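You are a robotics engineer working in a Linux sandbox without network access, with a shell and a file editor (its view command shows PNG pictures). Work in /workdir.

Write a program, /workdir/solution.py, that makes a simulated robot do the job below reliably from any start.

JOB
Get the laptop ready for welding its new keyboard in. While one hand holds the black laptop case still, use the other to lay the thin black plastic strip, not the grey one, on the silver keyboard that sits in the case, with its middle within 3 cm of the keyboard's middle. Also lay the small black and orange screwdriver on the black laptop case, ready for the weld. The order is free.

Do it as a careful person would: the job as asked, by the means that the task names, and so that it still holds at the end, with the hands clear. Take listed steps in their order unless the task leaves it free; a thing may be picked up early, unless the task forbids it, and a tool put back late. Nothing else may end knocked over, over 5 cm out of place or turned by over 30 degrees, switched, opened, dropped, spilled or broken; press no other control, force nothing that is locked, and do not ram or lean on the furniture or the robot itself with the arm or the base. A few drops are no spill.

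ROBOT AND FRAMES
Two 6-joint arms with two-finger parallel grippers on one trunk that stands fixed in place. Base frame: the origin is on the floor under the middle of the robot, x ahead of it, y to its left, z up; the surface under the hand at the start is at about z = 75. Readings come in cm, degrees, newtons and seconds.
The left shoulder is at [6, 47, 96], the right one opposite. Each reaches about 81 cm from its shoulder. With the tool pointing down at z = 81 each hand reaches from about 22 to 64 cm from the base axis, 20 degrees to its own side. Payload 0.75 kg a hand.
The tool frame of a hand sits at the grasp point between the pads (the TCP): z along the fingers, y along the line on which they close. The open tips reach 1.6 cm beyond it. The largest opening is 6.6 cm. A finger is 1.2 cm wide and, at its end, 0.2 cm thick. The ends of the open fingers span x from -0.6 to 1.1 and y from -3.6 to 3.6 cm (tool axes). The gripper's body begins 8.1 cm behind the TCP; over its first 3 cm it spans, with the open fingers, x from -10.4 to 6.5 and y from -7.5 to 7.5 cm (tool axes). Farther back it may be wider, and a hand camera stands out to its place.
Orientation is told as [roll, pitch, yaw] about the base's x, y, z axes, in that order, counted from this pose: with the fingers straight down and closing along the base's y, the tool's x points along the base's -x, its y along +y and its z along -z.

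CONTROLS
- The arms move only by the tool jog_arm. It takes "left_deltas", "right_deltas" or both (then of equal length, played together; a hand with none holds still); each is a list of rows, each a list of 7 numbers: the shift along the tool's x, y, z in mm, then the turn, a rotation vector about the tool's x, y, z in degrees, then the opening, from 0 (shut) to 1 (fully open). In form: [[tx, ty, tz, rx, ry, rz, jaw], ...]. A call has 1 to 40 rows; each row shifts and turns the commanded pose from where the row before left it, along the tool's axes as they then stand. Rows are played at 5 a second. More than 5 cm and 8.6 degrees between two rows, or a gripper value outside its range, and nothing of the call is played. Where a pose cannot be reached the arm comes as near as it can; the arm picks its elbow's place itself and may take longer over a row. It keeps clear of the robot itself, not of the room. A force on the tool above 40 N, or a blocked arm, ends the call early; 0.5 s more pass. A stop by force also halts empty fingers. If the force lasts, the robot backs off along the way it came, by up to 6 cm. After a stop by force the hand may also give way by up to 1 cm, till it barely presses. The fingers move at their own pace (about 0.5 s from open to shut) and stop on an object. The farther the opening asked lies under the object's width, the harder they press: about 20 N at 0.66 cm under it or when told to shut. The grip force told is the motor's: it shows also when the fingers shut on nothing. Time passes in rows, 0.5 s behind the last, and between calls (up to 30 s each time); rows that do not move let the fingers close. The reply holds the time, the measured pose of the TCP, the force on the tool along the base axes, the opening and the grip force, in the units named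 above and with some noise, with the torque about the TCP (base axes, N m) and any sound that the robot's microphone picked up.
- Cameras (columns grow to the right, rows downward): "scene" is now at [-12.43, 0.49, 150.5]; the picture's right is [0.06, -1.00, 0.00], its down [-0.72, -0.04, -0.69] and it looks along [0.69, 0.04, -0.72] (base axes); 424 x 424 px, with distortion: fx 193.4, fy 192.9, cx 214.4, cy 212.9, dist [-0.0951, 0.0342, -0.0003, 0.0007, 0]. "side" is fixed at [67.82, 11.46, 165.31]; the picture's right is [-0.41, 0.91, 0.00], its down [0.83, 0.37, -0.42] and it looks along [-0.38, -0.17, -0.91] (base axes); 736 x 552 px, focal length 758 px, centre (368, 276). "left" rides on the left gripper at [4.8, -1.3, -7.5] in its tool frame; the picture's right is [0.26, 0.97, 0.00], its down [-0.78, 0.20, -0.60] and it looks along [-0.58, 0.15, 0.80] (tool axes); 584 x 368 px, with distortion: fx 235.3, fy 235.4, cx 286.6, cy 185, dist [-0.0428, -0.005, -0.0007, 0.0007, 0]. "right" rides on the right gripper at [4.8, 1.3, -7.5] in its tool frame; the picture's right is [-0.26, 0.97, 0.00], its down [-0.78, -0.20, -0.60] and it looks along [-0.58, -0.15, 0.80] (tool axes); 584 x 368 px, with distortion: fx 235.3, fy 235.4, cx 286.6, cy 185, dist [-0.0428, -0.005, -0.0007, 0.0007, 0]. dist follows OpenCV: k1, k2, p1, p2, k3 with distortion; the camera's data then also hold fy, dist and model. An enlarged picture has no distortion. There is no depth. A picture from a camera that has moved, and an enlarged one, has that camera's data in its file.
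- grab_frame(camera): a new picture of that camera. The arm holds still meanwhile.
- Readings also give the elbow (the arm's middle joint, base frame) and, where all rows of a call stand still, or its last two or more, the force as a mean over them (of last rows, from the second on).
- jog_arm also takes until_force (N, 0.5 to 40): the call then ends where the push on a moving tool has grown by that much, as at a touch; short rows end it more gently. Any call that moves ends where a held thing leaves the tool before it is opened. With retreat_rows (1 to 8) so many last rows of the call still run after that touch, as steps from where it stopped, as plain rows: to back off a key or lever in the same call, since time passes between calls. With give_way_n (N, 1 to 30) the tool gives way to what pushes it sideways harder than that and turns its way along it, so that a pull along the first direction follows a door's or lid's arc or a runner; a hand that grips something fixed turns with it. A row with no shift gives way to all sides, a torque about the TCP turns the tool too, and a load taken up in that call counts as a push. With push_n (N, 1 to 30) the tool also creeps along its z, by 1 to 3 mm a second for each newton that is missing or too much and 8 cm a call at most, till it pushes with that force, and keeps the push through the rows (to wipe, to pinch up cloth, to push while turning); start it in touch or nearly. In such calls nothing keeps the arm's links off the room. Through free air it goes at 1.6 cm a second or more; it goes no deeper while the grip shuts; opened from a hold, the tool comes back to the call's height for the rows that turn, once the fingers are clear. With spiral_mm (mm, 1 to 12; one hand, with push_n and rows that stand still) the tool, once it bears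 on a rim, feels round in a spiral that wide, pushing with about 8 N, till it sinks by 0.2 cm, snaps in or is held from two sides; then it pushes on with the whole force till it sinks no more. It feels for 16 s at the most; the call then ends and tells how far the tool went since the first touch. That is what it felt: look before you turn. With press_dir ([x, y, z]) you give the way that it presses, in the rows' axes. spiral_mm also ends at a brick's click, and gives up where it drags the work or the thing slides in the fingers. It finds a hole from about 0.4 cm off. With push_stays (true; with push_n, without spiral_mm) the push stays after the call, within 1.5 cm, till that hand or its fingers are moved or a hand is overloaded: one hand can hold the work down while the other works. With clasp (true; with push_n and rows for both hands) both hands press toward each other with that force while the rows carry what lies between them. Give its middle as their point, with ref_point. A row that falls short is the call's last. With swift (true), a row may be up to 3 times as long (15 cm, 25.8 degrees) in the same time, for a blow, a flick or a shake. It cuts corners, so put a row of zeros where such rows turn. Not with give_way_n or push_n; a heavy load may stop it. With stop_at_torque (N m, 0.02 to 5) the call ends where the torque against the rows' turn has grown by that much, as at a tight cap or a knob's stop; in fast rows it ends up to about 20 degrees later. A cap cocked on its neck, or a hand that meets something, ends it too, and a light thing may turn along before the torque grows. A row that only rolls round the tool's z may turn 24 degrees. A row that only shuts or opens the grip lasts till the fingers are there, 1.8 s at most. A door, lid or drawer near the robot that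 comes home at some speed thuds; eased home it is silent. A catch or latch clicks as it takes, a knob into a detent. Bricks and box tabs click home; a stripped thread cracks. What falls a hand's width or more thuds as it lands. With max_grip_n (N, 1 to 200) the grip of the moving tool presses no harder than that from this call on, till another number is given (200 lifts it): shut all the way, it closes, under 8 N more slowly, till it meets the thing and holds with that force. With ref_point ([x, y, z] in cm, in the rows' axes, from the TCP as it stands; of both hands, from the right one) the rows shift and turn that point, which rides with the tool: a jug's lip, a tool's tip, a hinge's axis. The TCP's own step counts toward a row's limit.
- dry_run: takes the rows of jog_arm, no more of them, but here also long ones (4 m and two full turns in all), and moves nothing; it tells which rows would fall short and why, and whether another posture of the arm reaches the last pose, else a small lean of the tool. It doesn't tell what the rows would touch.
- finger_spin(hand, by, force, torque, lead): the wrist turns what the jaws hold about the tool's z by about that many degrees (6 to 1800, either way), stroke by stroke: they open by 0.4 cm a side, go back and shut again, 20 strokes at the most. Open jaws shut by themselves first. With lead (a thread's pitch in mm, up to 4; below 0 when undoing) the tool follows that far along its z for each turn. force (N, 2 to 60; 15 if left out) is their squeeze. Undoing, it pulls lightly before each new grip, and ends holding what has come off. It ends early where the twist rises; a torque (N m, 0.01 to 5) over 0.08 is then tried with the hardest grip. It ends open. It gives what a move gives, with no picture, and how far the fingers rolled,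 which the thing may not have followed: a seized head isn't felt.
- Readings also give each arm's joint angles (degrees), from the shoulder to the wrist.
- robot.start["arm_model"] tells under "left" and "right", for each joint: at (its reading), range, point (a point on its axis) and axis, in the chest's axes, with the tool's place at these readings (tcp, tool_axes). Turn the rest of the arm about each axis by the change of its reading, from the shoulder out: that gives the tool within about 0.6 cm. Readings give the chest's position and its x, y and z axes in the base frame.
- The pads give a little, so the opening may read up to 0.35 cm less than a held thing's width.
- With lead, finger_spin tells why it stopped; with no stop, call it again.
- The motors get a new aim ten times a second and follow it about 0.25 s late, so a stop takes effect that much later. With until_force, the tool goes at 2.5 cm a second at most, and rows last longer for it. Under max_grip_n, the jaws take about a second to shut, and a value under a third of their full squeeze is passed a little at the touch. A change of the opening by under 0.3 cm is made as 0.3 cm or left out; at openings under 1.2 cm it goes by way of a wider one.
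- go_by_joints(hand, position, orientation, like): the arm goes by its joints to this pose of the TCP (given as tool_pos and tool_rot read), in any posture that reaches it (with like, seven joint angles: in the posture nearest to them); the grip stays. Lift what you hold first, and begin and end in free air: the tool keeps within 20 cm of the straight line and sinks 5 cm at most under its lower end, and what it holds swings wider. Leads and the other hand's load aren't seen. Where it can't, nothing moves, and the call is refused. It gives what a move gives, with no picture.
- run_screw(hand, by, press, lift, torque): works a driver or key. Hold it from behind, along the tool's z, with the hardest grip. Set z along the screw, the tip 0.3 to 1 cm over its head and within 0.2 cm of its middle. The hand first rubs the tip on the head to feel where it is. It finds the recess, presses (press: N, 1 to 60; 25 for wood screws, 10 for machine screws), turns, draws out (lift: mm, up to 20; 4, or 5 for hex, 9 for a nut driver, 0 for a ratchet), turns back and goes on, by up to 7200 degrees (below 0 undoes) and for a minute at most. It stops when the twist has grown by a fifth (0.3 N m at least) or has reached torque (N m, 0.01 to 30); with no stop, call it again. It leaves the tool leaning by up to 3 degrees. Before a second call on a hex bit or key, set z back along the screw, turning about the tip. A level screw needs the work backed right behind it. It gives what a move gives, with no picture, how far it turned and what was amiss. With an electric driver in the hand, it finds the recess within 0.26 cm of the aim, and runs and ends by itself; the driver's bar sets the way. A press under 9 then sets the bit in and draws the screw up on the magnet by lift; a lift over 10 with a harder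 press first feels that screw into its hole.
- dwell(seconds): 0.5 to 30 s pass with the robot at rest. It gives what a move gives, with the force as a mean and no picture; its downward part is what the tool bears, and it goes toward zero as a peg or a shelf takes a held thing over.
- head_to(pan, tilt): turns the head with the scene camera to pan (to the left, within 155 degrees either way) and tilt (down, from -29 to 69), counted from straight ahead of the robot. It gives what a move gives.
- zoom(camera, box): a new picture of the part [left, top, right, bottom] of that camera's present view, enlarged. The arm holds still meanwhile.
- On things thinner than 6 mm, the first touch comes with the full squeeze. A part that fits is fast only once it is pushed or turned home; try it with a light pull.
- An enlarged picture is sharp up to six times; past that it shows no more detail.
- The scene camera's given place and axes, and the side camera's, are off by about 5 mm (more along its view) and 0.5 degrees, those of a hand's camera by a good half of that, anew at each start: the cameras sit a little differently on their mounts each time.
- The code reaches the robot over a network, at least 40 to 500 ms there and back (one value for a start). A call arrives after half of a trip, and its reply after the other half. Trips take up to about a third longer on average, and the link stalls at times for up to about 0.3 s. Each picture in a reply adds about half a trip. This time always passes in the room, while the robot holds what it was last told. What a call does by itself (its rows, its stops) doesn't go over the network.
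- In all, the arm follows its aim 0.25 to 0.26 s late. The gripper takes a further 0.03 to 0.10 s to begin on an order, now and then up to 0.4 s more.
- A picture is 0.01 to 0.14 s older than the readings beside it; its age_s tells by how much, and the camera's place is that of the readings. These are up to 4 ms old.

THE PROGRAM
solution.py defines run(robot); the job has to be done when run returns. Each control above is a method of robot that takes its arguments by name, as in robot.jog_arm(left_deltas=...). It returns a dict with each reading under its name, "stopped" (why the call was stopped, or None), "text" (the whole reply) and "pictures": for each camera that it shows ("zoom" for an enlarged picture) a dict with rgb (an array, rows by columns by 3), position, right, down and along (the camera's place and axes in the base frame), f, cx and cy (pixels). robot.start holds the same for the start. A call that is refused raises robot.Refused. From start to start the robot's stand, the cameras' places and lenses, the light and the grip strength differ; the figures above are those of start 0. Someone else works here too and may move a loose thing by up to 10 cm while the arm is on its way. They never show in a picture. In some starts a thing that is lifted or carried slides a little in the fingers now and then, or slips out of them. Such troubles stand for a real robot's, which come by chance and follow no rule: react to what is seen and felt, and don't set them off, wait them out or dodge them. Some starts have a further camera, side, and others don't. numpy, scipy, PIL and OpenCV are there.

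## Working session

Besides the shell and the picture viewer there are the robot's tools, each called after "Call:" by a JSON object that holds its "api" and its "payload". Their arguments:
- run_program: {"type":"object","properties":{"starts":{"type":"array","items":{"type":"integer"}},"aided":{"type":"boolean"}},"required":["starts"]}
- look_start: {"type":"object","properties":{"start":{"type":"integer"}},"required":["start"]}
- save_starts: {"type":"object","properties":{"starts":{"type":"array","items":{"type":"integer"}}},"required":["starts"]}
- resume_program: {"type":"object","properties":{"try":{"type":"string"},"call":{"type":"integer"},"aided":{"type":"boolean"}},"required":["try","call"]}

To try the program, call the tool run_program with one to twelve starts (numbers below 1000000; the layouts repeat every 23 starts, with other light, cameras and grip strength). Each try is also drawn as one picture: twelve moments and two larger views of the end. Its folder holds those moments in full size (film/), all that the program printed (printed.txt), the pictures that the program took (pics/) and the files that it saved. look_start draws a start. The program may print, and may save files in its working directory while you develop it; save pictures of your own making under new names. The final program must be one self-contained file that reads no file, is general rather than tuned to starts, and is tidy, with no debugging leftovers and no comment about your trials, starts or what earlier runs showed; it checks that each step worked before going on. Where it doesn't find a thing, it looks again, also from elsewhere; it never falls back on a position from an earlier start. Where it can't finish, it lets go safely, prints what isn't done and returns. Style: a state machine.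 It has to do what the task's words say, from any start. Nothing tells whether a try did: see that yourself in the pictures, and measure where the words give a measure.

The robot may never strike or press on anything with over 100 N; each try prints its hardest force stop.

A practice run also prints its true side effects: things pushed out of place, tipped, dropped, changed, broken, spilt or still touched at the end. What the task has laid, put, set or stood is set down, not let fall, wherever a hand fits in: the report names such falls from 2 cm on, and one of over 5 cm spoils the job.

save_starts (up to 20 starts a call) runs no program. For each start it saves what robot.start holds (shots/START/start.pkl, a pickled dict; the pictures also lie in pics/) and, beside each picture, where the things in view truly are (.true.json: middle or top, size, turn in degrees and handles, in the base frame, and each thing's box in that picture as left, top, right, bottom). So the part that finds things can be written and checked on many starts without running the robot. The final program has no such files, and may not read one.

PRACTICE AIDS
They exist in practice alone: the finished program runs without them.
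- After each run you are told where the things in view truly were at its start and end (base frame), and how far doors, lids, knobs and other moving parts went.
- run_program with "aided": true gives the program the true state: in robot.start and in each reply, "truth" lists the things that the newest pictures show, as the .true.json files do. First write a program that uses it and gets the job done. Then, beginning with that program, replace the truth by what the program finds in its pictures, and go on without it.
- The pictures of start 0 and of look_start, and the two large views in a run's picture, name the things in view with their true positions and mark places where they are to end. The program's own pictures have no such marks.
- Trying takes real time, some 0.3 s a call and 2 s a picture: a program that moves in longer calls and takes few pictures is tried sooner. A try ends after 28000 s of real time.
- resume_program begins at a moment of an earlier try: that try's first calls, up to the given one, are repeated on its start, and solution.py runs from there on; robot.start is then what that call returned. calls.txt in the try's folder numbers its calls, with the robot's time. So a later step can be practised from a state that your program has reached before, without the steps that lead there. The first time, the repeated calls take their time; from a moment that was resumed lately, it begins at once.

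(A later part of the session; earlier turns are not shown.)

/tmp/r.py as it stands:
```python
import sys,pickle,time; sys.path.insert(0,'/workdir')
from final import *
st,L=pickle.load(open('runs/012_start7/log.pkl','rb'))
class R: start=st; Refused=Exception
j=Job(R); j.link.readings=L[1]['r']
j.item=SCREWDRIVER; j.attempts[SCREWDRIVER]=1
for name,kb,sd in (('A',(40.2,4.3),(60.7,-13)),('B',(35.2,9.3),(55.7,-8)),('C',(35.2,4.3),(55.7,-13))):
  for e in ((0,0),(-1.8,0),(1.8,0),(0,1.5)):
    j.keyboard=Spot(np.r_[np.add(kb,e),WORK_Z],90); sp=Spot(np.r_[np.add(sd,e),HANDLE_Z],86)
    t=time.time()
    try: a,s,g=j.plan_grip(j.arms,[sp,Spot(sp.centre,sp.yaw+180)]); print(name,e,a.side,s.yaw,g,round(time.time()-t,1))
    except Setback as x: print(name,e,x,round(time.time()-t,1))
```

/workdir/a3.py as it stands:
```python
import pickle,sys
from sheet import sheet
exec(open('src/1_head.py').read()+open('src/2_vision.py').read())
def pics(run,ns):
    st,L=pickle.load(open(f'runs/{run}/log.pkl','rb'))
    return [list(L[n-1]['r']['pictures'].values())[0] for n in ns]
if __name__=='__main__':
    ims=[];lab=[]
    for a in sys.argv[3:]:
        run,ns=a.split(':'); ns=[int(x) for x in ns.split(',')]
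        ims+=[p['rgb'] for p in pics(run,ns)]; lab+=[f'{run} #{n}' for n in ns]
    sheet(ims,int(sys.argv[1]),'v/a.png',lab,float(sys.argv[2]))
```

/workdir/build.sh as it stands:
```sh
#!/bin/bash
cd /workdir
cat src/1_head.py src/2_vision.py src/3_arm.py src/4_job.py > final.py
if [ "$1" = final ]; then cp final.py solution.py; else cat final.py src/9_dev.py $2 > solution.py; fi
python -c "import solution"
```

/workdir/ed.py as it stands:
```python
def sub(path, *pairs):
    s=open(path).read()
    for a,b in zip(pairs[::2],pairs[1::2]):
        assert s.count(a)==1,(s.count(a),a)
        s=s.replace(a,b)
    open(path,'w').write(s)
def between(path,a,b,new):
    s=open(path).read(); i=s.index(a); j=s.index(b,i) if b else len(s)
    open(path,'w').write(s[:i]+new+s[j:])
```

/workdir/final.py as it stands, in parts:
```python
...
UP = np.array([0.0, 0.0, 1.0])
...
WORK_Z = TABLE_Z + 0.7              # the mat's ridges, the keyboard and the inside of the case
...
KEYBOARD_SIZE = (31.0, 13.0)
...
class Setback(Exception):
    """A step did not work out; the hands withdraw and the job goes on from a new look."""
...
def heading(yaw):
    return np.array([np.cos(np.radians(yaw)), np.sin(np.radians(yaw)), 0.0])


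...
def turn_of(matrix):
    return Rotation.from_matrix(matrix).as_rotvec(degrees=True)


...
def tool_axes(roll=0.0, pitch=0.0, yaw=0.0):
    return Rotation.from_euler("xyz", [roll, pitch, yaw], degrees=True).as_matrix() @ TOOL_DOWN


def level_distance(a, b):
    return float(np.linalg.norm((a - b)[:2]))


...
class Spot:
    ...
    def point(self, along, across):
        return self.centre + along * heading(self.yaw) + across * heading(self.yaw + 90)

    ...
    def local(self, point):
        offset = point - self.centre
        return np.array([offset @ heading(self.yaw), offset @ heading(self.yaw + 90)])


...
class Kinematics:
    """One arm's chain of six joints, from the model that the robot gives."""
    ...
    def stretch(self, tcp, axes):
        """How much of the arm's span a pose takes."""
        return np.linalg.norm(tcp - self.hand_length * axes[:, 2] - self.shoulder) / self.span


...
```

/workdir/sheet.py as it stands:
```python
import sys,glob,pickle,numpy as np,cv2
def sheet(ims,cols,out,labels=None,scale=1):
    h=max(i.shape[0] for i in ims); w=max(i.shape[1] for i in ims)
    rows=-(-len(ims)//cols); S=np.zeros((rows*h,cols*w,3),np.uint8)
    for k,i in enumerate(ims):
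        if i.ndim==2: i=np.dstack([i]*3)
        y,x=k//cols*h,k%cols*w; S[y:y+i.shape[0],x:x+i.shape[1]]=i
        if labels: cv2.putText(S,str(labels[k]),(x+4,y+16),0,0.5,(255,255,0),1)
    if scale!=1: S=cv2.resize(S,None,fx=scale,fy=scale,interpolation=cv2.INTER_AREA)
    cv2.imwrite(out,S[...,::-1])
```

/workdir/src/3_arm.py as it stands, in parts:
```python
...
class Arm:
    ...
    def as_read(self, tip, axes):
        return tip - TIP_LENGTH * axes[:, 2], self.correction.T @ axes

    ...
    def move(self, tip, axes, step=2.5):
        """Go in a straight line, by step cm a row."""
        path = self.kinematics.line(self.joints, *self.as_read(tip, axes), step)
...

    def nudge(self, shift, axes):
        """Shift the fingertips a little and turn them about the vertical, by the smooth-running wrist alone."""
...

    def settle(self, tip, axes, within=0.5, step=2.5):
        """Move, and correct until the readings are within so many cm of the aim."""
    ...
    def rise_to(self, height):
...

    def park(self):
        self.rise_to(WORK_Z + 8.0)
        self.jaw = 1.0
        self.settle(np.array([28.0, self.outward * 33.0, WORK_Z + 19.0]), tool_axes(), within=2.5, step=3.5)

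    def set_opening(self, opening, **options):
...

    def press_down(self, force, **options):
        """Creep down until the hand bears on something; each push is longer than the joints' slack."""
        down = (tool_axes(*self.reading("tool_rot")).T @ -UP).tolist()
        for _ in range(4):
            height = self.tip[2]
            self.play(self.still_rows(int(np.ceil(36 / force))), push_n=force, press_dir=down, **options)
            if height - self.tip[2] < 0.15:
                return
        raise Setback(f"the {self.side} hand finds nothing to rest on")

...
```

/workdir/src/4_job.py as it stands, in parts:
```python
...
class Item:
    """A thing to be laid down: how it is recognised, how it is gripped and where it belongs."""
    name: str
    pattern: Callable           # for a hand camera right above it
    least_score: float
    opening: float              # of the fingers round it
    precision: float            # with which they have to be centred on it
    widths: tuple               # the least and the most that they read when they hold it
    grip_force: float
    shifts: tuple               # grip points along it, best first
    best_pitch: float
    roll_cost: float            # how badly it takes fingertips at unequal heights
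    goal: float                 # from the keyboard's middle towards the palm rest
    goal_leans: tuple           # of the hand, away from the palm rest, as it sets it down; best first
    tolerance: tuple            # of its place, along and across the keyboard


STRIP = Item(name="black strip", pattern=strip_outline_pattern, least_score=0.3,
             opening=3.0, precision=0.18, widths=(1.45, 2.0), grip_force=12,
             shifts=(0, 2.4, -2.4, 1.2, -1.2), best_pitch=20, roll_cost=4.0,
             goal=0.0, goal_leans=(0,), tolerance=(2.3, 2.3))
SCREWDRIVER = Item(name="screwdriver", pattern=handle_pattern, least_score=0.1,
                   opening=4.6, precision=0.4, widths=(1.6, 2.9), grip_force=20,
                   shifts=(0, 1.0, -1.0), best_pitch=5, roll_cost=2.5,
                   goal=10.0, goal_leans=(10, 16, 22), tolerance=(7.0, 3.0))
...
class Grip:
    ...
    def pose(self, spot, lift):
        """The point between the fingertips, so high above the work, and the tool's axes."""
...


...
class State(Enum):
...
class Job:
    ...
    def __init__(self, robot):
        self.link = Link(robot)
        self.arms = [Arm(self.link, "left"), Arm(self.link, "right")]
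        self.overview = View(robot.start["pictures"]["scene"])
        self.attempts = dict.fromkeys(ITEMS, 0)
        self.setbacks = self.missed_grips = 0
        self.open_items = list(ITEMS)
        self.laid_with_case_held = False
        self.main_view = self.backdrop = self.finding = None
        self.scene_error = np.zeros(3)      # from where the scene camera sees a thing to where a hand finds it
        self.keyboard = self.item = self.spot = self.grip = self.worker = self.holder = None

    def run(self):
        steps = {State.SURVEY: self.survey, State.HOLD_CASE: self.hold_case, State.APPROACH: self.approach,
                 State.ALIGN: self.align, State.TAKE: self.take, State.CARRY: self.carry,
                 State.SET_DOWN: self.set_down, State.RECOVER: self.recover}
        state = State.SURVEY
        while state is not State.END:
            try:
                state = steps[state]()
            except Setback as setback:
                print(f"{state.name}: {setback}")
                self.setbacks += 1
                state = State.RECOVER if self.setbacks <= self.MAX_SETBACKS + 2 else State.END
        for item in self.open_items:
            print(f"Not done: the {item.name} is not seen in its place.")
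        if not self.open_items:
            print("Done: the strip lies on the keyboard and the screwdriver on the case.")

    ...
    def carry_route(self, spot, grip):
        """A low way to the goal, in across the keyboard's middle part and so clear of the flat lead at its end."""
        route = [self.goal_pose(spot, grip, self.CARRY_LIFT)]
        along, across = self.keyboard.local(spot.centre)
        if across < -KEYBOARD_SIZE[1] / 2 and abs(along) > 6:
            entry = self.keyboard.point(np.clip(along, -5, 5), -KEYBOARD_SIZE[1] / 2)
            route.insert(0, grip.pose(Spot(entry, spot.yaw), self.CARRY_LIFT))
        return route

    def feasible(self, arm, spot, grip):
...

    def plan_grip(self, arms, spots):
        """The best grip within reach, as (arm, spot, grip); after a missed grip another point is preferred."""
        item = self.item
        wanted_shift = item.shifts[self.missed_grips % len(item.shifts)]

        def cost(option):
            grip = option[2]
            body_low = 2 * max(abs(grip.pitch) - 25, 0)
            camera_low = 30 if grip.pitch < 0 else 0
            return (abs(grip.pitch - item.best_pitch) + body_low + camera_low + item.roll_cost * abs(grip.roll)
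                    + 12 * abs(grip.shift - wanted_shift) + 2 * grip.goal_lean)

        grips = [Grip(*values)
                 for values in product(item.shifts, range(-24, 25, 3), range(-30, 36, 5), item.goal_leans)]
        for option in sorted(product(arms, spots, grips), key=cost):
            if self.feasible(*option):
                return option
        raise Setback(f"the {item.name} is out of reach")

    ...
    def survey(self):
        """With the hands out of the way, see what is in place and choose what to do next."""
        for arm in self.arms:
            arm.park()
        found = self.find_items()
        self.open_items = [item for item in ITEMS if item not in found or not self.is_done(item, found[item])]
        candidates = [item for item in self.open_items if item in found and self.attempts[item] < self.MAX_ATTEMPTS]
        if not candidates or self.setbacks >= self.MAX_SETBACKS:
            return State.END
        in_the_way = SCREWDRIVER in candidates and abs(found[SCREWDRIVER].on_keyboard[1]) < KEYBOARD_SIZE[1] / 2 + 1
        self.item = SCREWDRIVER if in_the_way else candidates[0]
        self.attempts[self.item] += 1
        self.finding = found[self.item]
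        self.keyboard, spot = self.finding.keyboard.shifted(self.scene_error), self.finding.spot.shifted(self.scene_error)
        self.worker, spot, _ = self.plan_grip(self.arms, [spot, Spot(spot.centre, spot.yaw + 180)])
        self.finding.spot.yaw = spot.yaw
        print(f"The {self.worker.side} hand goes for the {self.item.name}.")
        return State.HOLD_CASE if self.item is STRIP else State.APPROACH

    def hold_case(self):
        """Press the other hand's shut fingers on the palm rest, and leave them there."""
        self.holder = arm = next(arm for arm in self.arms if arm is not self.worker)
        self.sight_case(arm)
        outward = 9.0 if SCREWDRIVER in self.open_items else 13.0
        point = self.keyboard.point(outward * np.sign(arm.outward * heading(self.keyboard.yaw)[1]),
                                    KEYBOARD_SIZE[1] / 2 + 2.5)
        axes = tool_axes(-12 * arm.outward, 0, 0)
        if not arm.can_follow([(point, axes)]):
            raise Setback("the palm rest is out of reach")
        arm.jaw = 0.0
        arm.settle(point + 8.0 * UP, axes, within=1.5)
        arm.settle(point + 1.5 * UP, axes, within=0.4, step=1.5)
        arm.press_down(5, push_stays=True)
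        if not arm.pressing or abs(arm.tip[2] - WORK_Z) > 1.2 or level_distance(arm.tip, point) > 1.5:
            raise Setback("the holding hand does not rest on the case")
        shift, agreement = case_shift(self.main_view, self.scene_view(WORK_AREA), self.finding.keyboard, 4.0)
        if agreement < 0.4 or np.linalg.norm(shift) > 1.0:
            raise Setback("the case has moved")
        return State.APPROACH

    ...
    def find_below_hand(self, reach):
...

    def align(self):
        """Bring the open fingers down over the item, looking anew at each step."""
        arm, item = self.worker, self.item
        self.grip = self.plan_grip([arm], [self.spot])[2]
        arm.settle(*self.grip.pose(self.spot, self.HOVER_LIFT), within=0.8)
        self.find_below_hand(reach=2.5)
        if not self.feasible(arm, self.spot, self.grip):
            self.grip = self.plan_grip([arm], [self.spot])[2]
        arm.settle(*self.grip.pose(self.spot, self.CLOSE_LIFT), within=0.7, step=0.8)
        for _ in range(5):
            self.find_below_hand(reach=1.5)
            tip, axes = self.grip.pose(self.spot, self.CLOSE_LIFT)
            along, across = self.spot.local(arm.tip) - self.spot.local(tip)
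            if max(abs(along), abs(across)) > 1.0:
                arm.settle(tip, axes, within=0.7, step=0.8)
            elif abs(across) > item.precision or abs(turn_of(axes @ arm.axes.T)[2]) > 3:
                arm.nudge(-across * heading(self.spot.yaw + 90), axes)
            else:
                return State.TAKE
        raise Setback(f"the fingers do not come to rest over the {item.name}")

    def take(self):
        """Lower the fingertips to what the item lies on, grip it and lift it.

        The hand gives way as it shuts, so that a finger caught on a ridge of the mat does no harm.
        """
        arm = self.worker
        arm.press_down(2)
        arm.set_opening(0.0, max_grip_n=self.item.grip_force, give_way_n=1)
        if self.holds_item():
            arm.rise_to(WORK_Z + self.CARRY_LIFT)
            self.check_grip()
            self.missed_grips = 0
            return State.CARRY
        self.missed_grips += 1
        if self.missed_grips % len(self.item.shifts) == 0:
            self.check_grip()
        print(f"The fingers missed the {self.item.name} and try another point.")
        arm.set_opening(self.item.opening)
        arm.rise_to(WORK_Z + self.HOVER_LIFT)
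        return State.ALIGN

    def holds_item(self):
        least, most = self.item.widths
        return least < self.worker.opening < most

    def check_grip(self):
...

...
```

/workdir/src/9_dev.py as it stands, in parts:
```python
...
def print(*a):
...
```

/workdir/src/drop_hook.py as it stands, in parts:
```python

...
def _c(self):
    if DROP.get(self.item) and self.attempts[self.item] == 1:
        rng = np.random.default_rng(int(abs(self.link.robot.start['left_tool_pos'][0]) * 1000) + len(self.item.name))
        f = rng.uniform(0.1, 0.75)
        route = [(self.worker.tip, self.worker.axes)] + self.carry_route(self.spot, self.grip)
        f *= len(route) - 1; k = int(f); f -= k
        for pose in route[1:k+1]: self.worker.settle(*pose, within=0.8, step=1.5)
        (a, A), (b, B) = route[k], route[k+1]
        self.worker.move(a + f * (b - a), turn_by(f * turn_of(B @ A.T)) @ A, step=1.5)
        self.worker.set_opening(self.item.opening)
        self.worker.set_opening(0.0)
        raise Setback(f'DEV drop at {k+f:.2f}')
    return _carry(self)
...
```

View /workdir/v/a.png

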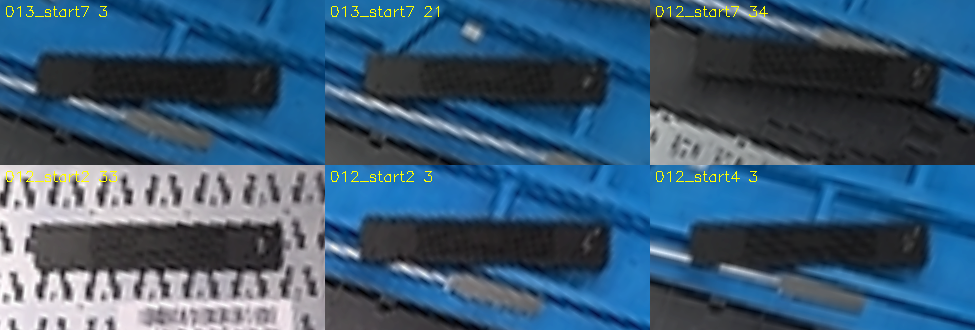

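```bash
cd /workdir && python a3.py 2 0.9 014_start12:46,57,65,156
```

```text
(no output)
```

View /workdir/v/a.png

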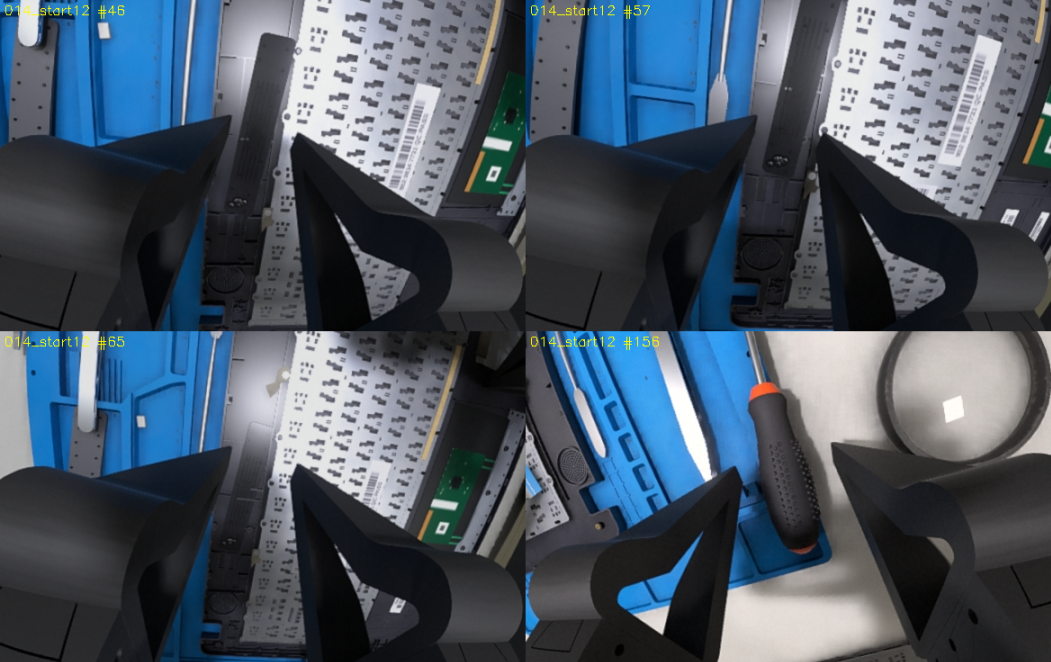

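```bash
cd /workdir && cat > an4.py <<'E'
import sys,pickle,glob; sys.path.insert(0,'/workdir')
from final import *
for run in sorted(sum((glob.glob(f'runs/{a}*') for a in sys.argv[1:]),[])):
    st,L=pickle.load(open(f'{run}/log.pkl','rb')); K={s:Kinematics(st,s) for s in('left','right')}
    mx={'left':(0,0),'right':(0,0)}; z={}
    for c in L:
        if c['name']!='jog_arm': continue
        s='left' if 'left_deltas' in c['kw'] else 'right'; r=c['r']
        A=tool_axes(*r[s+'_tool_rot']); p=np.array(r[s+'_tool_pos'])
        if len(c['kw'])==1: mx[s]=max(mx[s],(round(float(np.linalg.norm(r[s+'_ft_force']))),round(float(K[s].stretch(p,A)),2)))
        if 'push_n' in c['kw']:
            k=[x for x in('hold_case','take','set_down','recover') if x in c['stack']][0]+s[0]
            v=round(float((p+1.6*A[:,2])[2]),1)
            if k!='recover'+s[0] and (not z.get(k) or z[k][-1]!=v): z.setdefault(k,[]).append(v)
    print(run[5:],mx,{k:v[:4] for k,v in z.items()})
E
python an4.py 010 012 013 014; awk '/^#1[4-9] /{p=1} /^#21 /{p=0} p' runs/014_start11/out.txt | cut -c1-150; python a3.py 2 0.9 014_start11:17,25
```

```text
010_start0 {'left': (27, 0.95), 'right': (29, 0.94)} {'hold_caser': [75.6], 'takel': [75.4], 'set_downl': [75.5], 'taker': [76.3], 'set_downr': [75.8, 75.9]}
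010_start7 {'left': (21, 0.88), 'right': (24, 0.9)} {'hold_caser': [75.7, 75.8, 75.7, 78.5], 'takel': [75.5]}
012_start2 {'left': (26, 0.91), 'right': (32, 0.95)} {'hold_caser': [75.2, 75.3], 'takel': [75.5, 75.7, 75.4, 75.6], 'set_downl': [75.9], 'taker': [75.7], 'set_downr': [75.5]}
012_start4 {'left': (21, 0.86), 'right': (30, 0.94)} {'hold_caser': [75.9], 'takel': [76.0], 'set_downl': [76.1], 'taker': [76.9], 'set_downr': [76.6]}
012_start7 {'left': (24, 0.85), 'right': (23, 0.9)} {'hold_caser': [75.6, 75.5, 75.6, 75.5], 'takel': [75.5, 75.6, 75.9]}
013_start7 {'left': (26, 0.89), 'right': (28, 0.94)} {'hold_caser': [75.5, 75.6], 'takel': [75.2, 75.8, 75.1], 'set_downl': [75.7], 'taker': [76.0], 'set_downr': [75.9]}
014_start10 {'left': (23, 0.85), 'right': (30, 0.92)} {'hold_caser': [75.4], 'takel': [75.9], 'set_downl': [76.1], 'taker': [76.2, 75.4], 'set_downr': [75.6]}
014_start11 {'left': (23, 0.89), 'right': (30, 0.95)} {'hold_caser': [75.9], 'takel': [76.4, 76.3, 76.0, 76.2], 'set_downl': [76.2], 'taker': [76.1]}
014_start12 {'left': (18, 0.75), 'right': (34, 0.95)} {'hold_caser': [75.4, 75.5, 75.4], 'takel': [75.6, 75.9, 76.1], 'taker': [75.5, 75.4, 75.2, 75.4]}
014_start13 {'left': (26, 0.91), 'right': (28, 0.95)} {'hold_caser': [75.5], 'takel': [75.9, 75.8], 'set_downl': [76.1], 'taker': [75.9, 75.4, 75.6], 'set_downr': [75.9]}
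#14 grab_frame {'camera': 'left'}
   E=[ 1.5 -0.7 -0.1] shift=[-0.2  -0.08  0.  ]
   strip_outline_pattern [47.38  7.2  75.7 ] yaw=73.5 s=0.59
#15 t=30.2 follow<move<_m l n=5 p=[47.29, 7.9, 78.16] r=[1.4, 21.5, 74.0] F=[-5.2, 4.4, 4.3] w=3.0  
      aim [47.38  7.2  77.3 ] miss [-0.27  0.19 -0.64] [ 0.4  1.  -0.1]
#16 t=31.1 follow<move<_m l n=1 p=[47.67, 7.84, 78.68] r=[0.1, 21.6, 73.9] F=[10.1, -9.3, -7.2] w=3.0  
      aim [47.38  7.2  77.3 ] miss [ 0.14  0.11 -0.12] [-0.  -0.2  0.2]
#17 grab_frame {'camera': 'left'}
   E=[ 1.4 -0.9 -0.3] shift=[-0.2  -0.08  0.  ]
   strip_outline_pattern [47.42  7.22 75.7 ] yaw=73.5 s=0.54
#18 t=36.1 press_down<take<<module> l n=18 p=[48.37, 7.44, 77.83] r=[-2.4, 22.4, 73.0] F=[-9.3, 7.9, 7.8] w=3.02 {'push_n': 2} 
#19 t=40.3 press_down<take<<module> l n=18 p=[48.42, 7.41, 77.81] r=[-2.5, 22.5, 73.0] F=[-7.9, 6.4, 7.9] w=3.02 {'push_n': 2} 
#20 t=43.2 set_opening<take<<module> l n=3 p=[48.38, 7.27, 77.78] r=[-2.5, 22.6, 73.0] F=[-4.2, 1.9, 4.5] w=0.0 {'max_grip_n': 12, 'give_way_n': 1} 
>> The fingers missed the black strip and try another point.
```

```bash
cd /workdir && cat > an5.py <<'E'
import sys,pickle,glob; sys.path.insert(0,'/workdir')
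from final import *
np.set_printoptions(precision=1,suppress=True,linewidth=170,floatmode='fixed',sign=' ')
for run in sorted(sum((glob.glob(f'runs/{a}*') for a in sys.argv[1:]),[])):
    st,L=pickle.load(open(f'{run}/log.pkl','rb')); last={}; was={}
    for n,c in enumerate(L,1):
        if c['name']!='jog_arm': continue
        s='left' if 'left_deltas' in c['kw'] else 'right'; r=c['r']
        A=tool_axes(*r[s+'_tool_rot']); tip=np.array(r[s+'_tool_pos'])+1.6*A[:,2]; q=np.array(r[s+'_joint angles'])[[0,1,3,4,5,6]]; F=np.array(r[s+'_ft_force'])
        push='push_n' in c['kw']
        if push and not was.get(s) and 'take' in c['stack']:
            t0,q0,F0=last[s]; rad=np.r_[t0[:2]-[6,47 if s=='left' else -47],0]; rad/=np.linalg.norm(rad)
            print(run[5:],s[0],n,'before Fr %5.1f Fz %5.1f'%(F0@rad,F0[2]),'after Fr %5.1f'%(F@rad),'across %5.2f dz %5.2f'%((tip-t0)@A[:,1],(tip-t0)[2]),'dq',q-q0)
        was[s]=push; last[s]=(tip,q,F)
E
python an5.py 012 013 014 | grep -v 'start12 r [12][0-9][0-9]' | cut -c5-
```

```text
start2 l 19 before Fr   0.9 Fz   5.7 after Fr  -7.1 across  0.00 dz -0.81 dq [ 0.0  0.9  0.1  0.3 -0.9 -0.4]
start2 l 49 before Fr   4.5 Fz   6.2 after Fr   2.1 across  0.00 dz -0.56 dq [ 0.0  0.6  0.1  0.0 -0.8  0.0]
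start2 l 75 before Fr -17.6 Fz   3.8 after Fr -10.3 across -0.08 dz -1.07 dq [ 0.0  1.4 -0.3  0.1 -1.2 -0.4]
start2 l 100 before Fr -18.1 Fz   4.6 after Fr -11.3 across -0.09 dz -0.88 dq [-0.1  1.1 -0.2  0.2 -1.1 -0.6]
start2 l 126 before Fr -15.8 Fz   5.4 after Fr -15.3 across -0.13 dz -0.84 dq [ 0.1  1.2 -0.2  0.0 -1.2 -0.4]
start2 l 159 before Fr -21.0 Fz   3.2 after Fr -11.8 across -0.09 dz -1.09 dq [-0.1  1.4 -0.4  0.2 -1.4 -0.6]
start2 r 177 before Fr -16.5 Fz   4.9 after Fr -21.8 across  0.05 dz -0.73 dq [-0.1  1.0 -0.5  0.4 -0.4 -0.6]
start2 l 209 before Fr   4.8 Fz   5.2 after Fr   3.4 across  0.02 dz -0.50 dq [ 0.0  0.5  0.1  0.0 -0.7 -0.3]
start4 l 20 before Fr   4.5 Fz   4.8 after Fr  -1.1 across -0.01 dz -0.40 dq [ 0.0  0.4  0.2  0.1 -0.5  0.0]
start4 r 43 before Fr  12.9 Fz  11.5 after Fr  -0.7 across -0.01 dz  0.02 dq [-0.1 -0.1  0.2  0.2 -0.2  0.1]
start7 l 23 before Fr -17.7 Fz   3.8 after Fr -19.3 across -0.16 dz -1.65 dq [ 0.0  2.0 -0.2  0.7 -1.9 -0.8]
start7 l 63 before Fr -15.9 Fz   3.0 after Fr -13.2 across -0.00 dz -0.94 dq [ 0.0  1.2 -0.2  0.1 -0.8 -0.5]
start7 l 91 before Fr   1.1 Fz   5.4 after Fr  -4.5 across -0.01 dz -0.81 dq [ 0.0  1.0  0.1  0.2 -0.9 -0.2]
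start7 l 115 before Fr   2.2 Fz   5.9 after Fr  -1.3 across  0.09 dz -0.54 dq [-0.1  0.6  0.2  0.0 -0.8 -0.1]
start7 l 143 before Fr -16.4 Fz   3.6 after Fr  -5.9 across  0.02 dz -1.15 dq [-0.1  1.5 -0.3  0.1 -1.0 -0.5]
start7 l 167 before Fr -13.7 Fz   5.9 after Fr -12.8 across -0.06 dz -0.59 dq [ 0.0  0.7 -0.2  0.1 -1.0 -0.2]
start7 l 41 before Fr   1.1 Fz   6.1 after Fr -11.0 across  0.14 dz -1.99 dq [ 0.0  2.1  0.1  0.6 -1.8 -0.8]
start7 l 70 before Fr -20.2 Fz   4.0 after Fr -19.2 across -0.19 dz -1.72 dq [ 0.0  2.0 -0.2  0.3 -2.0 -1.0]
start7 l 101 before Fr   3.8 Fz   5.0 after Fr  -4.8 across  0.04 dz -1.26 dq [ 0.0  1.3  0.1  0.4 -1.3 -0.6]
start7 r 122 before Fr -28.0 Fz   3.6 after Fr -23.7 across  0.07 dz -0.68 dq [-0.1  1.0 -0.5  0.4 -0.6 -0.5]
start10 l 21 before Fr   2.2 Fz   4.3 after Fr  -4.7 across  0.01 dz -1.25 dq [ 0.0  1.4  0.1  0.6 -1.5 -0.8]
start10 l 47 before Fr   6.1 Fz   4.7 after Fr   0.3 across  0.04 dz -1.48 dq [-0.1  1.7  0.2  1.1 -1.6 -1.5]
start10 r 69 before Fr   7.1 Fz   4.4 after Fr  -3.5 across -0.08 dz -0.52 dq [ 0.0  0.3  0.5 -0.1 -1.2 -0.5]
start10 r 86 before Fr   5.4 Fz   5.2 after Fr  -8.4 across -0.05 dz -1.75 dq [-0.1  1.6  0.3  0.1 -1.9  0.1]
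start11 l 18 before Fr  13.7 Fz  -7.2 after Fr -12.2 across -0.81 dz -0.84 dq [-0.1  0.9  0.0  0.8 -3.1 -1.8]
start11 l 28 before Fr   3.5 Fz   5.2 after Fr  -3.0 across -0.01 dz -1.54 dq [-0.1  1.6  0.2  0.7 -1.7 -1.0]
start11 l 54 before Fr   4.3 Fz   5.0 after Fr   1.0 across -0.09 dz -1.03 dq [ 0.0  1.2  0.2  1.0 -1.5 -1.1]
start11 r 74 before Fr   6.9 Fz   6.3 after Fr   7.2 across  0.06 dz -1.21 dq [-0.1  1.1  0.2  0.3 -1.3 -0.2]
start11 l 92 before Fr   4.4 Fz   5.3 after Fr   4.4 across -0.07 dz -0.90 dq [-0.1  0.8  0.4  0.2 -1.6 -0.3]
start12 l 19 before Fr   1.3 Fz   4.0 after Fr  -4.8 across  0.05 dz -1.48 dq [ 0.0  1.6  0.1  0.5 -1.5 -1.0]
start12 l 47 before Fr  -9.2 Fz   2.2 after Fr  -2.3 across -0.01 dz -1.42 dq [ 0.0  1.8  0.0  1.4 -1.6 -1.7]
start12 l 58 before Fr  -6.9 Fz   4.7 after Fr  -6.6 across -0.06 dz -0.71 dq [-0.1  0.9  0.0  0.5 -1.0 -0.7]
start13 l 17 before Fr   4.6 Fz   5.1 after Fr  -0.2 across -0.04 dz -1.28 dq [ 0.0  1.1  0.4  0.3 -1.6 -1.2]
start13 l 47 before Fr  -1.3 Fz   2.0 after Fr  -8.0 across -0.07 dz -1.59 dq [-0.1  1.8  0.0  1.0 -1.6 -0.9]
start13 r 67 before Fr   4.6 Fz   4.8 after Fr  17.6 across  0.01 dz -1.22 dq [-0.1  1.0  0.5  0.3 -1.6 -0.2]
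start13 r 83 before Fr   4.5 Fz   4.4 after Fr  -7.6 across -0.03 dz -1.62 dq [ 0.1  1.6  0.1  0.0 -2.0  0.0]
start13 r 100 before Fr  -9.7 Fz   3.2 after Fr  -6.7 across -0.01 dz -1.23 dq [ 0.0  1.2  0.1  0.2 -1.3  0.2]
```

```bash
cd /workdir && cat > an6.py <<'E'
import sys,pickle,glob; sys.path.insert(0,'/workdir')
from final import *
for run in sorted(sum((glob.glob(f'runs/{a}*') for a in sys.argv[1:]),[])):
    st,L=pickle.load(open(f'{run}/log.pkl','rb')); K={s:Kinematics(st,s) for s in('left','right')}; o={'left':[],'right':[]}
    for c in L:
        if c['name']!='jog_arm' or len(c['kw'])>1 or c['r']['stopped']: continue
        s='left' if 'left_deltas' in c['kw'] else 'right'; r=c['r']
        A=tool_axes(*r[s+'_tool_rot']); p=np.array(r[s+'_tool_pos']); k=K[s].stretch(p,A); F=np.linalg.norm(r[s+'_ft_force'])
        if k>0.8: o[s].append((round(F*np.sqrt(1-k*k),1),round(F),round(k,2)))
    print(run[5:],{s:tuple(map(float,max(v))) for s,v in o.items() if v})
E
python an6.py 010 012 013 014; python - <<'E'
import pickle,glob,numpy as np
for f in sorted(glob.glob('/workdir/runs/008*/log.pkl'))[:1]:
    L=pickle.load(open(f,'rb')); print(type(L),len(L), L[0].keys() if isinstance(L,list) else '')
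E
```

```text
010_start0 {'left': (9.9, 17.0, 0.82), 'right': (9.8, 29.0, 0.94)}
010_start7 {'left': (9.8, 21.0, 0.88), 'right': (11.5, 23.0, 0.86)}
012_start2 {'left': (12.0, 21.0, 0.83), 'right': (13.2, 24.0, 0.84)}
012_start4 {'left': (10.5, 21.0, 0.86), 'right': (13.0, 23.0, 0.83)}
012_start7 {'left': (12.4, 24.0, 0.85), 'right': (10.1, 23.0, 0.9)}
013_start7 {'left': (11.8, 26.0, 0.89), 'right': (12.0, 20.0, 0.8)}
014_start10 {'left': (12.0, 23.0, 0.85), 'right': (11.9, 30.0, 0.92)}
014_start11 {'left': (10.8, 23.0, 0.89), 'right': (12.4, 25.0, 0.87)}
014_start12 {'left': (9.3, 17.0, 0.85), 'right': (12.6, 21.0, 0.8)}
014_start13 {'left': (13.4, 25.0, 0.85), 'right': (11.9, 27.0, 0.9)}
<class 'list'> 12 dict_keys(['tag', 'cam', 'box', 'pic', 'truth', 'read'])
```

```bash
cd /workdir && cat > an7.py <<'E'
import sys,pickle,glob
for run in sorted(sum((glob.glob(f'runs/{a}*') for a in sys.argv[1:]),[])):
    st,L=pickle.load(open(f'{run}/log.pkl','rb')); last=None; print(run)
    for n,c in enumerate(L,1):
        t=[x for x in c['r'].get('truth') or [] if x['name']=='laptop top case']
        if t and (t[0]['centre'],t[0]['yaw'])!=last:
            last=(t[0]['centre'],t[0]['yaw']); print('  ',n,c['name'],[x for x in c['stack'] if x not in('act','play','follow','move','_m','run')][:3],last)
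E
python an7.py 014_start10 014_start13 013; grep -A12 -m1 'let_go<set_down.*n=3' runs/014_start10/out.txt | cut -c1-130
```

```text
runs/013_start7
   1 jog_arm ['settle', 'park', 'survey'] ([32.1, 9.0, 75.6], -90.0)
   17 jog_arm ['settle', 'rise_to', 'park'] ([32.1, 9.1, 75.6], -90.0)
   19 jog_arm ['settle', 'rise_to', 'park'] ([32.1, 9.0, 75.6], -90.0)
   28 jog_arm ['press_down', 'hold_case', '<module>'] ([32.1, 9.1, 75.6], -90.0)
   45 jog_arm ['set_opening', 'let_go', 'recover'] ([32.2, 9.1, 75.6], -90.0)
   46 jog_arm ['settle', 'rise_to', 'park'] ([32.2, 9.2, 75.6], -90.0)
   106 jog_arm ['set_down'] ([32.2, 9.3, 75.6], -90.0)
   132 jog_arm ['set_opening', 'let_go', 'set_down'] ([32.3, 9.3, 75.6], -90.0)
runs/014_start10
   1 jog_arm ['settle', 'park', 'survey'] ([32.1, 9.0, 75.6], -90.0)
   11 jog_arm ['settle', 'sight_case', 'approach'] ([32.1, 9.1, 75.6], -90.0)
   49 jog_arm ['set_opening', 'take', '<module>'] ([32.1, 9.2, 75.6], -90.0)
   55 jog_arm ['set_opening', 'let_go', 'set_down'] ([32.2, 9.2, 75.6], -90.0)
   95 jog_arm ['set_opening', 'let_go', 'set_down'] ([32.5, 9.4, 75.6], -90.0)
runs/014_start13
   1 jog_arm ['settle', 'park', 'survey'] ([32.1, 4.0, 75.6], -90.0)
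   11 jog_arm ['settle', 'sight_case', 'approach'] ([32.1, 4.1, 75.6], -90.0)
   50 jog_arm ['settle', 'rise_to', 'take'] ([32.1, 4.2, 75.6], -90.0)
   86 jog_arm ['settle', 'rise_to', 'take'] ([32.0, 4.2, 75.6], -90.0)
   109 jog_arm ['set_opening', 'let_go', 'set_down'] ([32.2, 4.2, 75.6], -91.0)
#55 t=117.7 set_opening<let_go<set_down l n=3 p=[35.03, 10.44, 77.61] r=[0.3, 22.5, 94.5] F=[-5.4, 3.0, 7.1] w=2.96  
#56 t=120.0 follow<move<_m l n=8 p=[35.13, 10.41, 85.4] r=[0.0, 22.5, 94.1] F=[-2.7, 2.5, -8.9] w=2.98  
      aim [35.01  9.89 83.7 ] miss [ 0.1  -0.03  0.2 ] [-0.  -0.3 -0.3]
#57 t=123.9 follow<move<_m l n=16 p=[27.85, 32.96, 96.67] r=[-3.1, -0.1, 5.9] F=[10.4, -8.2, 1.6] w=6.56  
      aim [28.  33.  94.7] miss [-0.15 -0.06  0.37] [-0.8 -0.2  0.4]
#58 t=126.4 follow<move<_m r n=9 p=[25.65, 0.43, 85.02] r=[11.2, -4.0, 6.6] F=[-0.6, 0.0, -8.6] w=0.0  
      aim [25.6   0.72 83.7 ] miss [ 0.04  0.04 -0.25] [-0.7 -0.1  0.2]
#59 t=129.3 follow<move<_m r n=11 p=[28.14, -32.89, 96.51] r=[0.6, -4.3, 6.9] F=[11.0, 7.5, 0.7] w=6.54  
      aim [ 28.  -33.   94.7] miss [0.14 0.15 0.21] [ 1.3 -0.1  0.3]
#60 zoom {'camera': 'scene', 'box': [154, 134, 294, 274]}
   keyboard_pattern [35.2  7.6 75.7] yaw=88.8 s=0.43
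   handle_pattern [ 55.76 -10.    77.  ] yaw=88.0 s=0.38
   dark_bar_pattern [34.9   7.83 75.7 ] yaw=-89.0 s=0.86
```

```bash
cd /workdir && python - <<'E'
from ed import *
sub('src/3_arm.py',
'''    def park(self):''','''    def ease_up(self, distance):
        """Rise by at least this little distance, in steps too small to overshoot it by much."""
        height = self.tip[2] + distance
        for _ in range(8):
            if self.tip[2] >= height:
                return
            self.move(self.tip + 0.3 * UP, self.axes)
        raise Setback(f"the {self.side} hand does not rise")

    def park(self):''',
'''        """Creep down until the hand bears on something; each push is longer than the joints' slack."""''',
'''        """Creep down until the hand bears on something; it goes straight if it was last on its way down."""''')
sub('src/4_job.py',
'''    grip_force: float
''','''    grip_force: float
    grip_lift: float            # of the fingertips above what it lies on, so that they pinch nothing else
''',
'grip_force=12,','grip_force=12, grip_lift=0.0,',
'grip_force=20,','grip_force=20, grip_lift=0.35,',
'least_score=0.1,','least_score=0.05,',
'shifts=(0, 1.0, -1.0)','shifts=(0, 0.8)',
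'self.setbacks = self.missed_grips = 0','self.setbacks = self.misses = 0',
'''                self.setbacks += 1
''','''                self.setbacks += 1
                self.misses += 1
''',
'after a missed grip another point','after each miss another point',
'item.shifts[self.missed_grips % len(item.shifts)]','item.shifts[self.misses % len(item.shifts)]',
'''        self.finding = found[self.item]
''','''        if not self.finding or level_distance(self.finding.spot.centre, found[self.item].spot.centre) > 2.0:
            self.misses = 0
        self.finding = found[self.item]
''',
'''        arm.settle(point + 8.0 * UP, axes, within=1.5)
        arm.settle(point + 1.5 * UP, axes, within=0.4, step=1.5)
''','''        arm.settle(point + 8.0 * UP, axes, within=1.0)
        arm.move(point + 1.8 * UP, axes, step=1.5)
''',
'''        """A low way to the goal, in across the keyboard's middle part and so clear of the flat lead at its end."""
''','''        """A low way to the goal, clear of the flat lead at the keyboard's end; it turns only over the keyboard."""
''',
'''        if across < -KEYBOARD_SIZE[1] / 2 and abs(along) > 6:
            entry = self.keyboard.point(np.clip(along, -5, 5), -KEYBOARD_SIZE[1] / 2)
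''','''        if across < -KEYBOARD_SIZE[1] / 4:
            entry = self.keyboard.point(np.clip(along, -4, 4), -KEYBOARD_SIZE[1] / 4)
''',
'''            grip = option[2]
''','''            arm, spot, grip = option
            stretch = arm.kinematics.stretch(*arm.as_read(*grip.pose(spot, 0.0)))
''',
'''+ 2 * grip.goal_lean)''','''+ 2 * grip.goal_lean + 300 * max(stretch - 0.92, 0))''')
between('src/4_job.py','    def align(self):','    def holds_item(self):','''    def align(self):
        """Bring the open fingers down over the item, looking anew at each step."""
        arm, item = self.worker, self.item
        self.grip = self.plan_grip([arm], [self.spot])[2]
        arm.settle(*self.grip.pose(self.spot, self.HOVER_LIFT), within=0.8)
        self.find_below_hand(reach=2.5)
        if not self.feasible(arm, self.spot, self.grip):
            self.grip = self.plan_grip([arm], [self.spot])[2]
        for _ in range(7):
            tip, axes = self.grip.pose(self.spot, self.CLOSE_LIFT)
            along, across = self.spot.local(arm.tip) - self.spot.local(tip)
            if arm.tip[2] > tip[2] + 1.5:
                arm.move(tip, axes, step=0.8)
            elif max(abs(along), abs(across)) > 1.2:
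                arm.settle(*self.grip.pose(self.spot, self.HOVER_LIFT), within=0.8)
            elif abs(across) > item.precision or abs(turn_of(axes @ arm.axes.T)[2]) > 3:
                arm.nudge(-across * heading(self.spot.yaw + 90), axes)
            else:
                return State.TAKE
            self.find_below_hand(reach=1.5)
        raise Setback(f"the fingers do not come to rest over the {item.name}")

    def take(self):
        """Lower the fingertips to what the item lies on, grip it and lift it.

        The hand gives way as it shuts, so that a finger caught on a ridge of the mat does no harm.
        """
        arm, item = self.worker, self.item
        arm.press_down(2)
        arm.ease_up(item.grip_lift)
        arm.set_opening(0.0, max_grip_n=item.grip_force, give_way_n=1)
        if not self.holds_item() and (self.misses + 1) % len(item.shifts):
            print(f"The fingers missed the {item.name} and try another point.")
            self.misses += 1
            arm.set_opening(item.opening)
            arm.rise_to(WORK_Z + self.HOVER_LIFT)
            return State.ALIGN
        self.check_grip()
        arm.rise_to(WORK_Z + self.CARRY_LIFT)
        self.check_grip()
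        return State.CARRY

''')
E
sed -i 's/f = rng.uniform(0.1, 0.75)/f = rng.uniform(0.1, 0.55)/' src/drop_hook.py
./build.sh dev src/drop_hook.py; python /tmp/r.py
```

```text
A (0, 0) right 266 Grip(shift=0, roll=9, pitch=25, goal_lean=10) 0.2
A (-1.8, 0) right 266 Grip(shift=0, roll=3, pitch=25, goal_lean=10) 0.2
A (1.8, 0) right 266 Grip(shift=0, roll=12, pitch=25, goal_lean=10) 0.2
A (0, 1.5) right 266 Grip(shift=0, roll=9, pitch=25, goal_lean=10) 0.2
B (0, 0) right 266 Grip(shift=0, roll=0, pitch=25, goal_lean=10) 0.2
B (-1.8, 0) right 266 Grip(shift=0, roll=9, pitch=10, goal_lean=10) 0.2
B (1.8, 0) right 266 Grip(shift=0, roll=6, pitch=25, goal_lean=10) 0.2
B (0, 1.5) right 266 Grip(shift=0, roll=3, pitch=25, goal_lean=10) 0.2
C (0, 0) right 266 Grip(shift=0, roll=0, pitch=15, goal_lean=10) 0.2
C (-1.8, 0) right 266 Grip(shift=0, roll=0, pitch=10, goal_lean=10) 0.2
C (1.8, 0) right 266 Grip(shift=0, roll=0, pitch=20, goal_lean=10) 0.2
C (0, 1.5) right 266 Grip(shift=0, roll=0, pitch=20, goal_lean=10) 0.2
```

```bash
cd /workdir && python - <<'E'
from ed import *
sub('src/4_job.py',
'''            arm, spot, grip = option
            stretch = arm.kinematics.stretch(*arm.as_read(*grip.pose(spot, 0.0)))
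''','''            grip = option[2]
''',
''' + 300 * max(stretch - 0.92, 0))''',')',
'''        arm.ease_up(item.grip_lift)
''','''        arm.ease_up(item.grip_lift - item.opening / 2 * abs(arm.axes[2, 1]))
''')
E
./build.sh dev src/drop_hook.py
```

```text
(no output)
```

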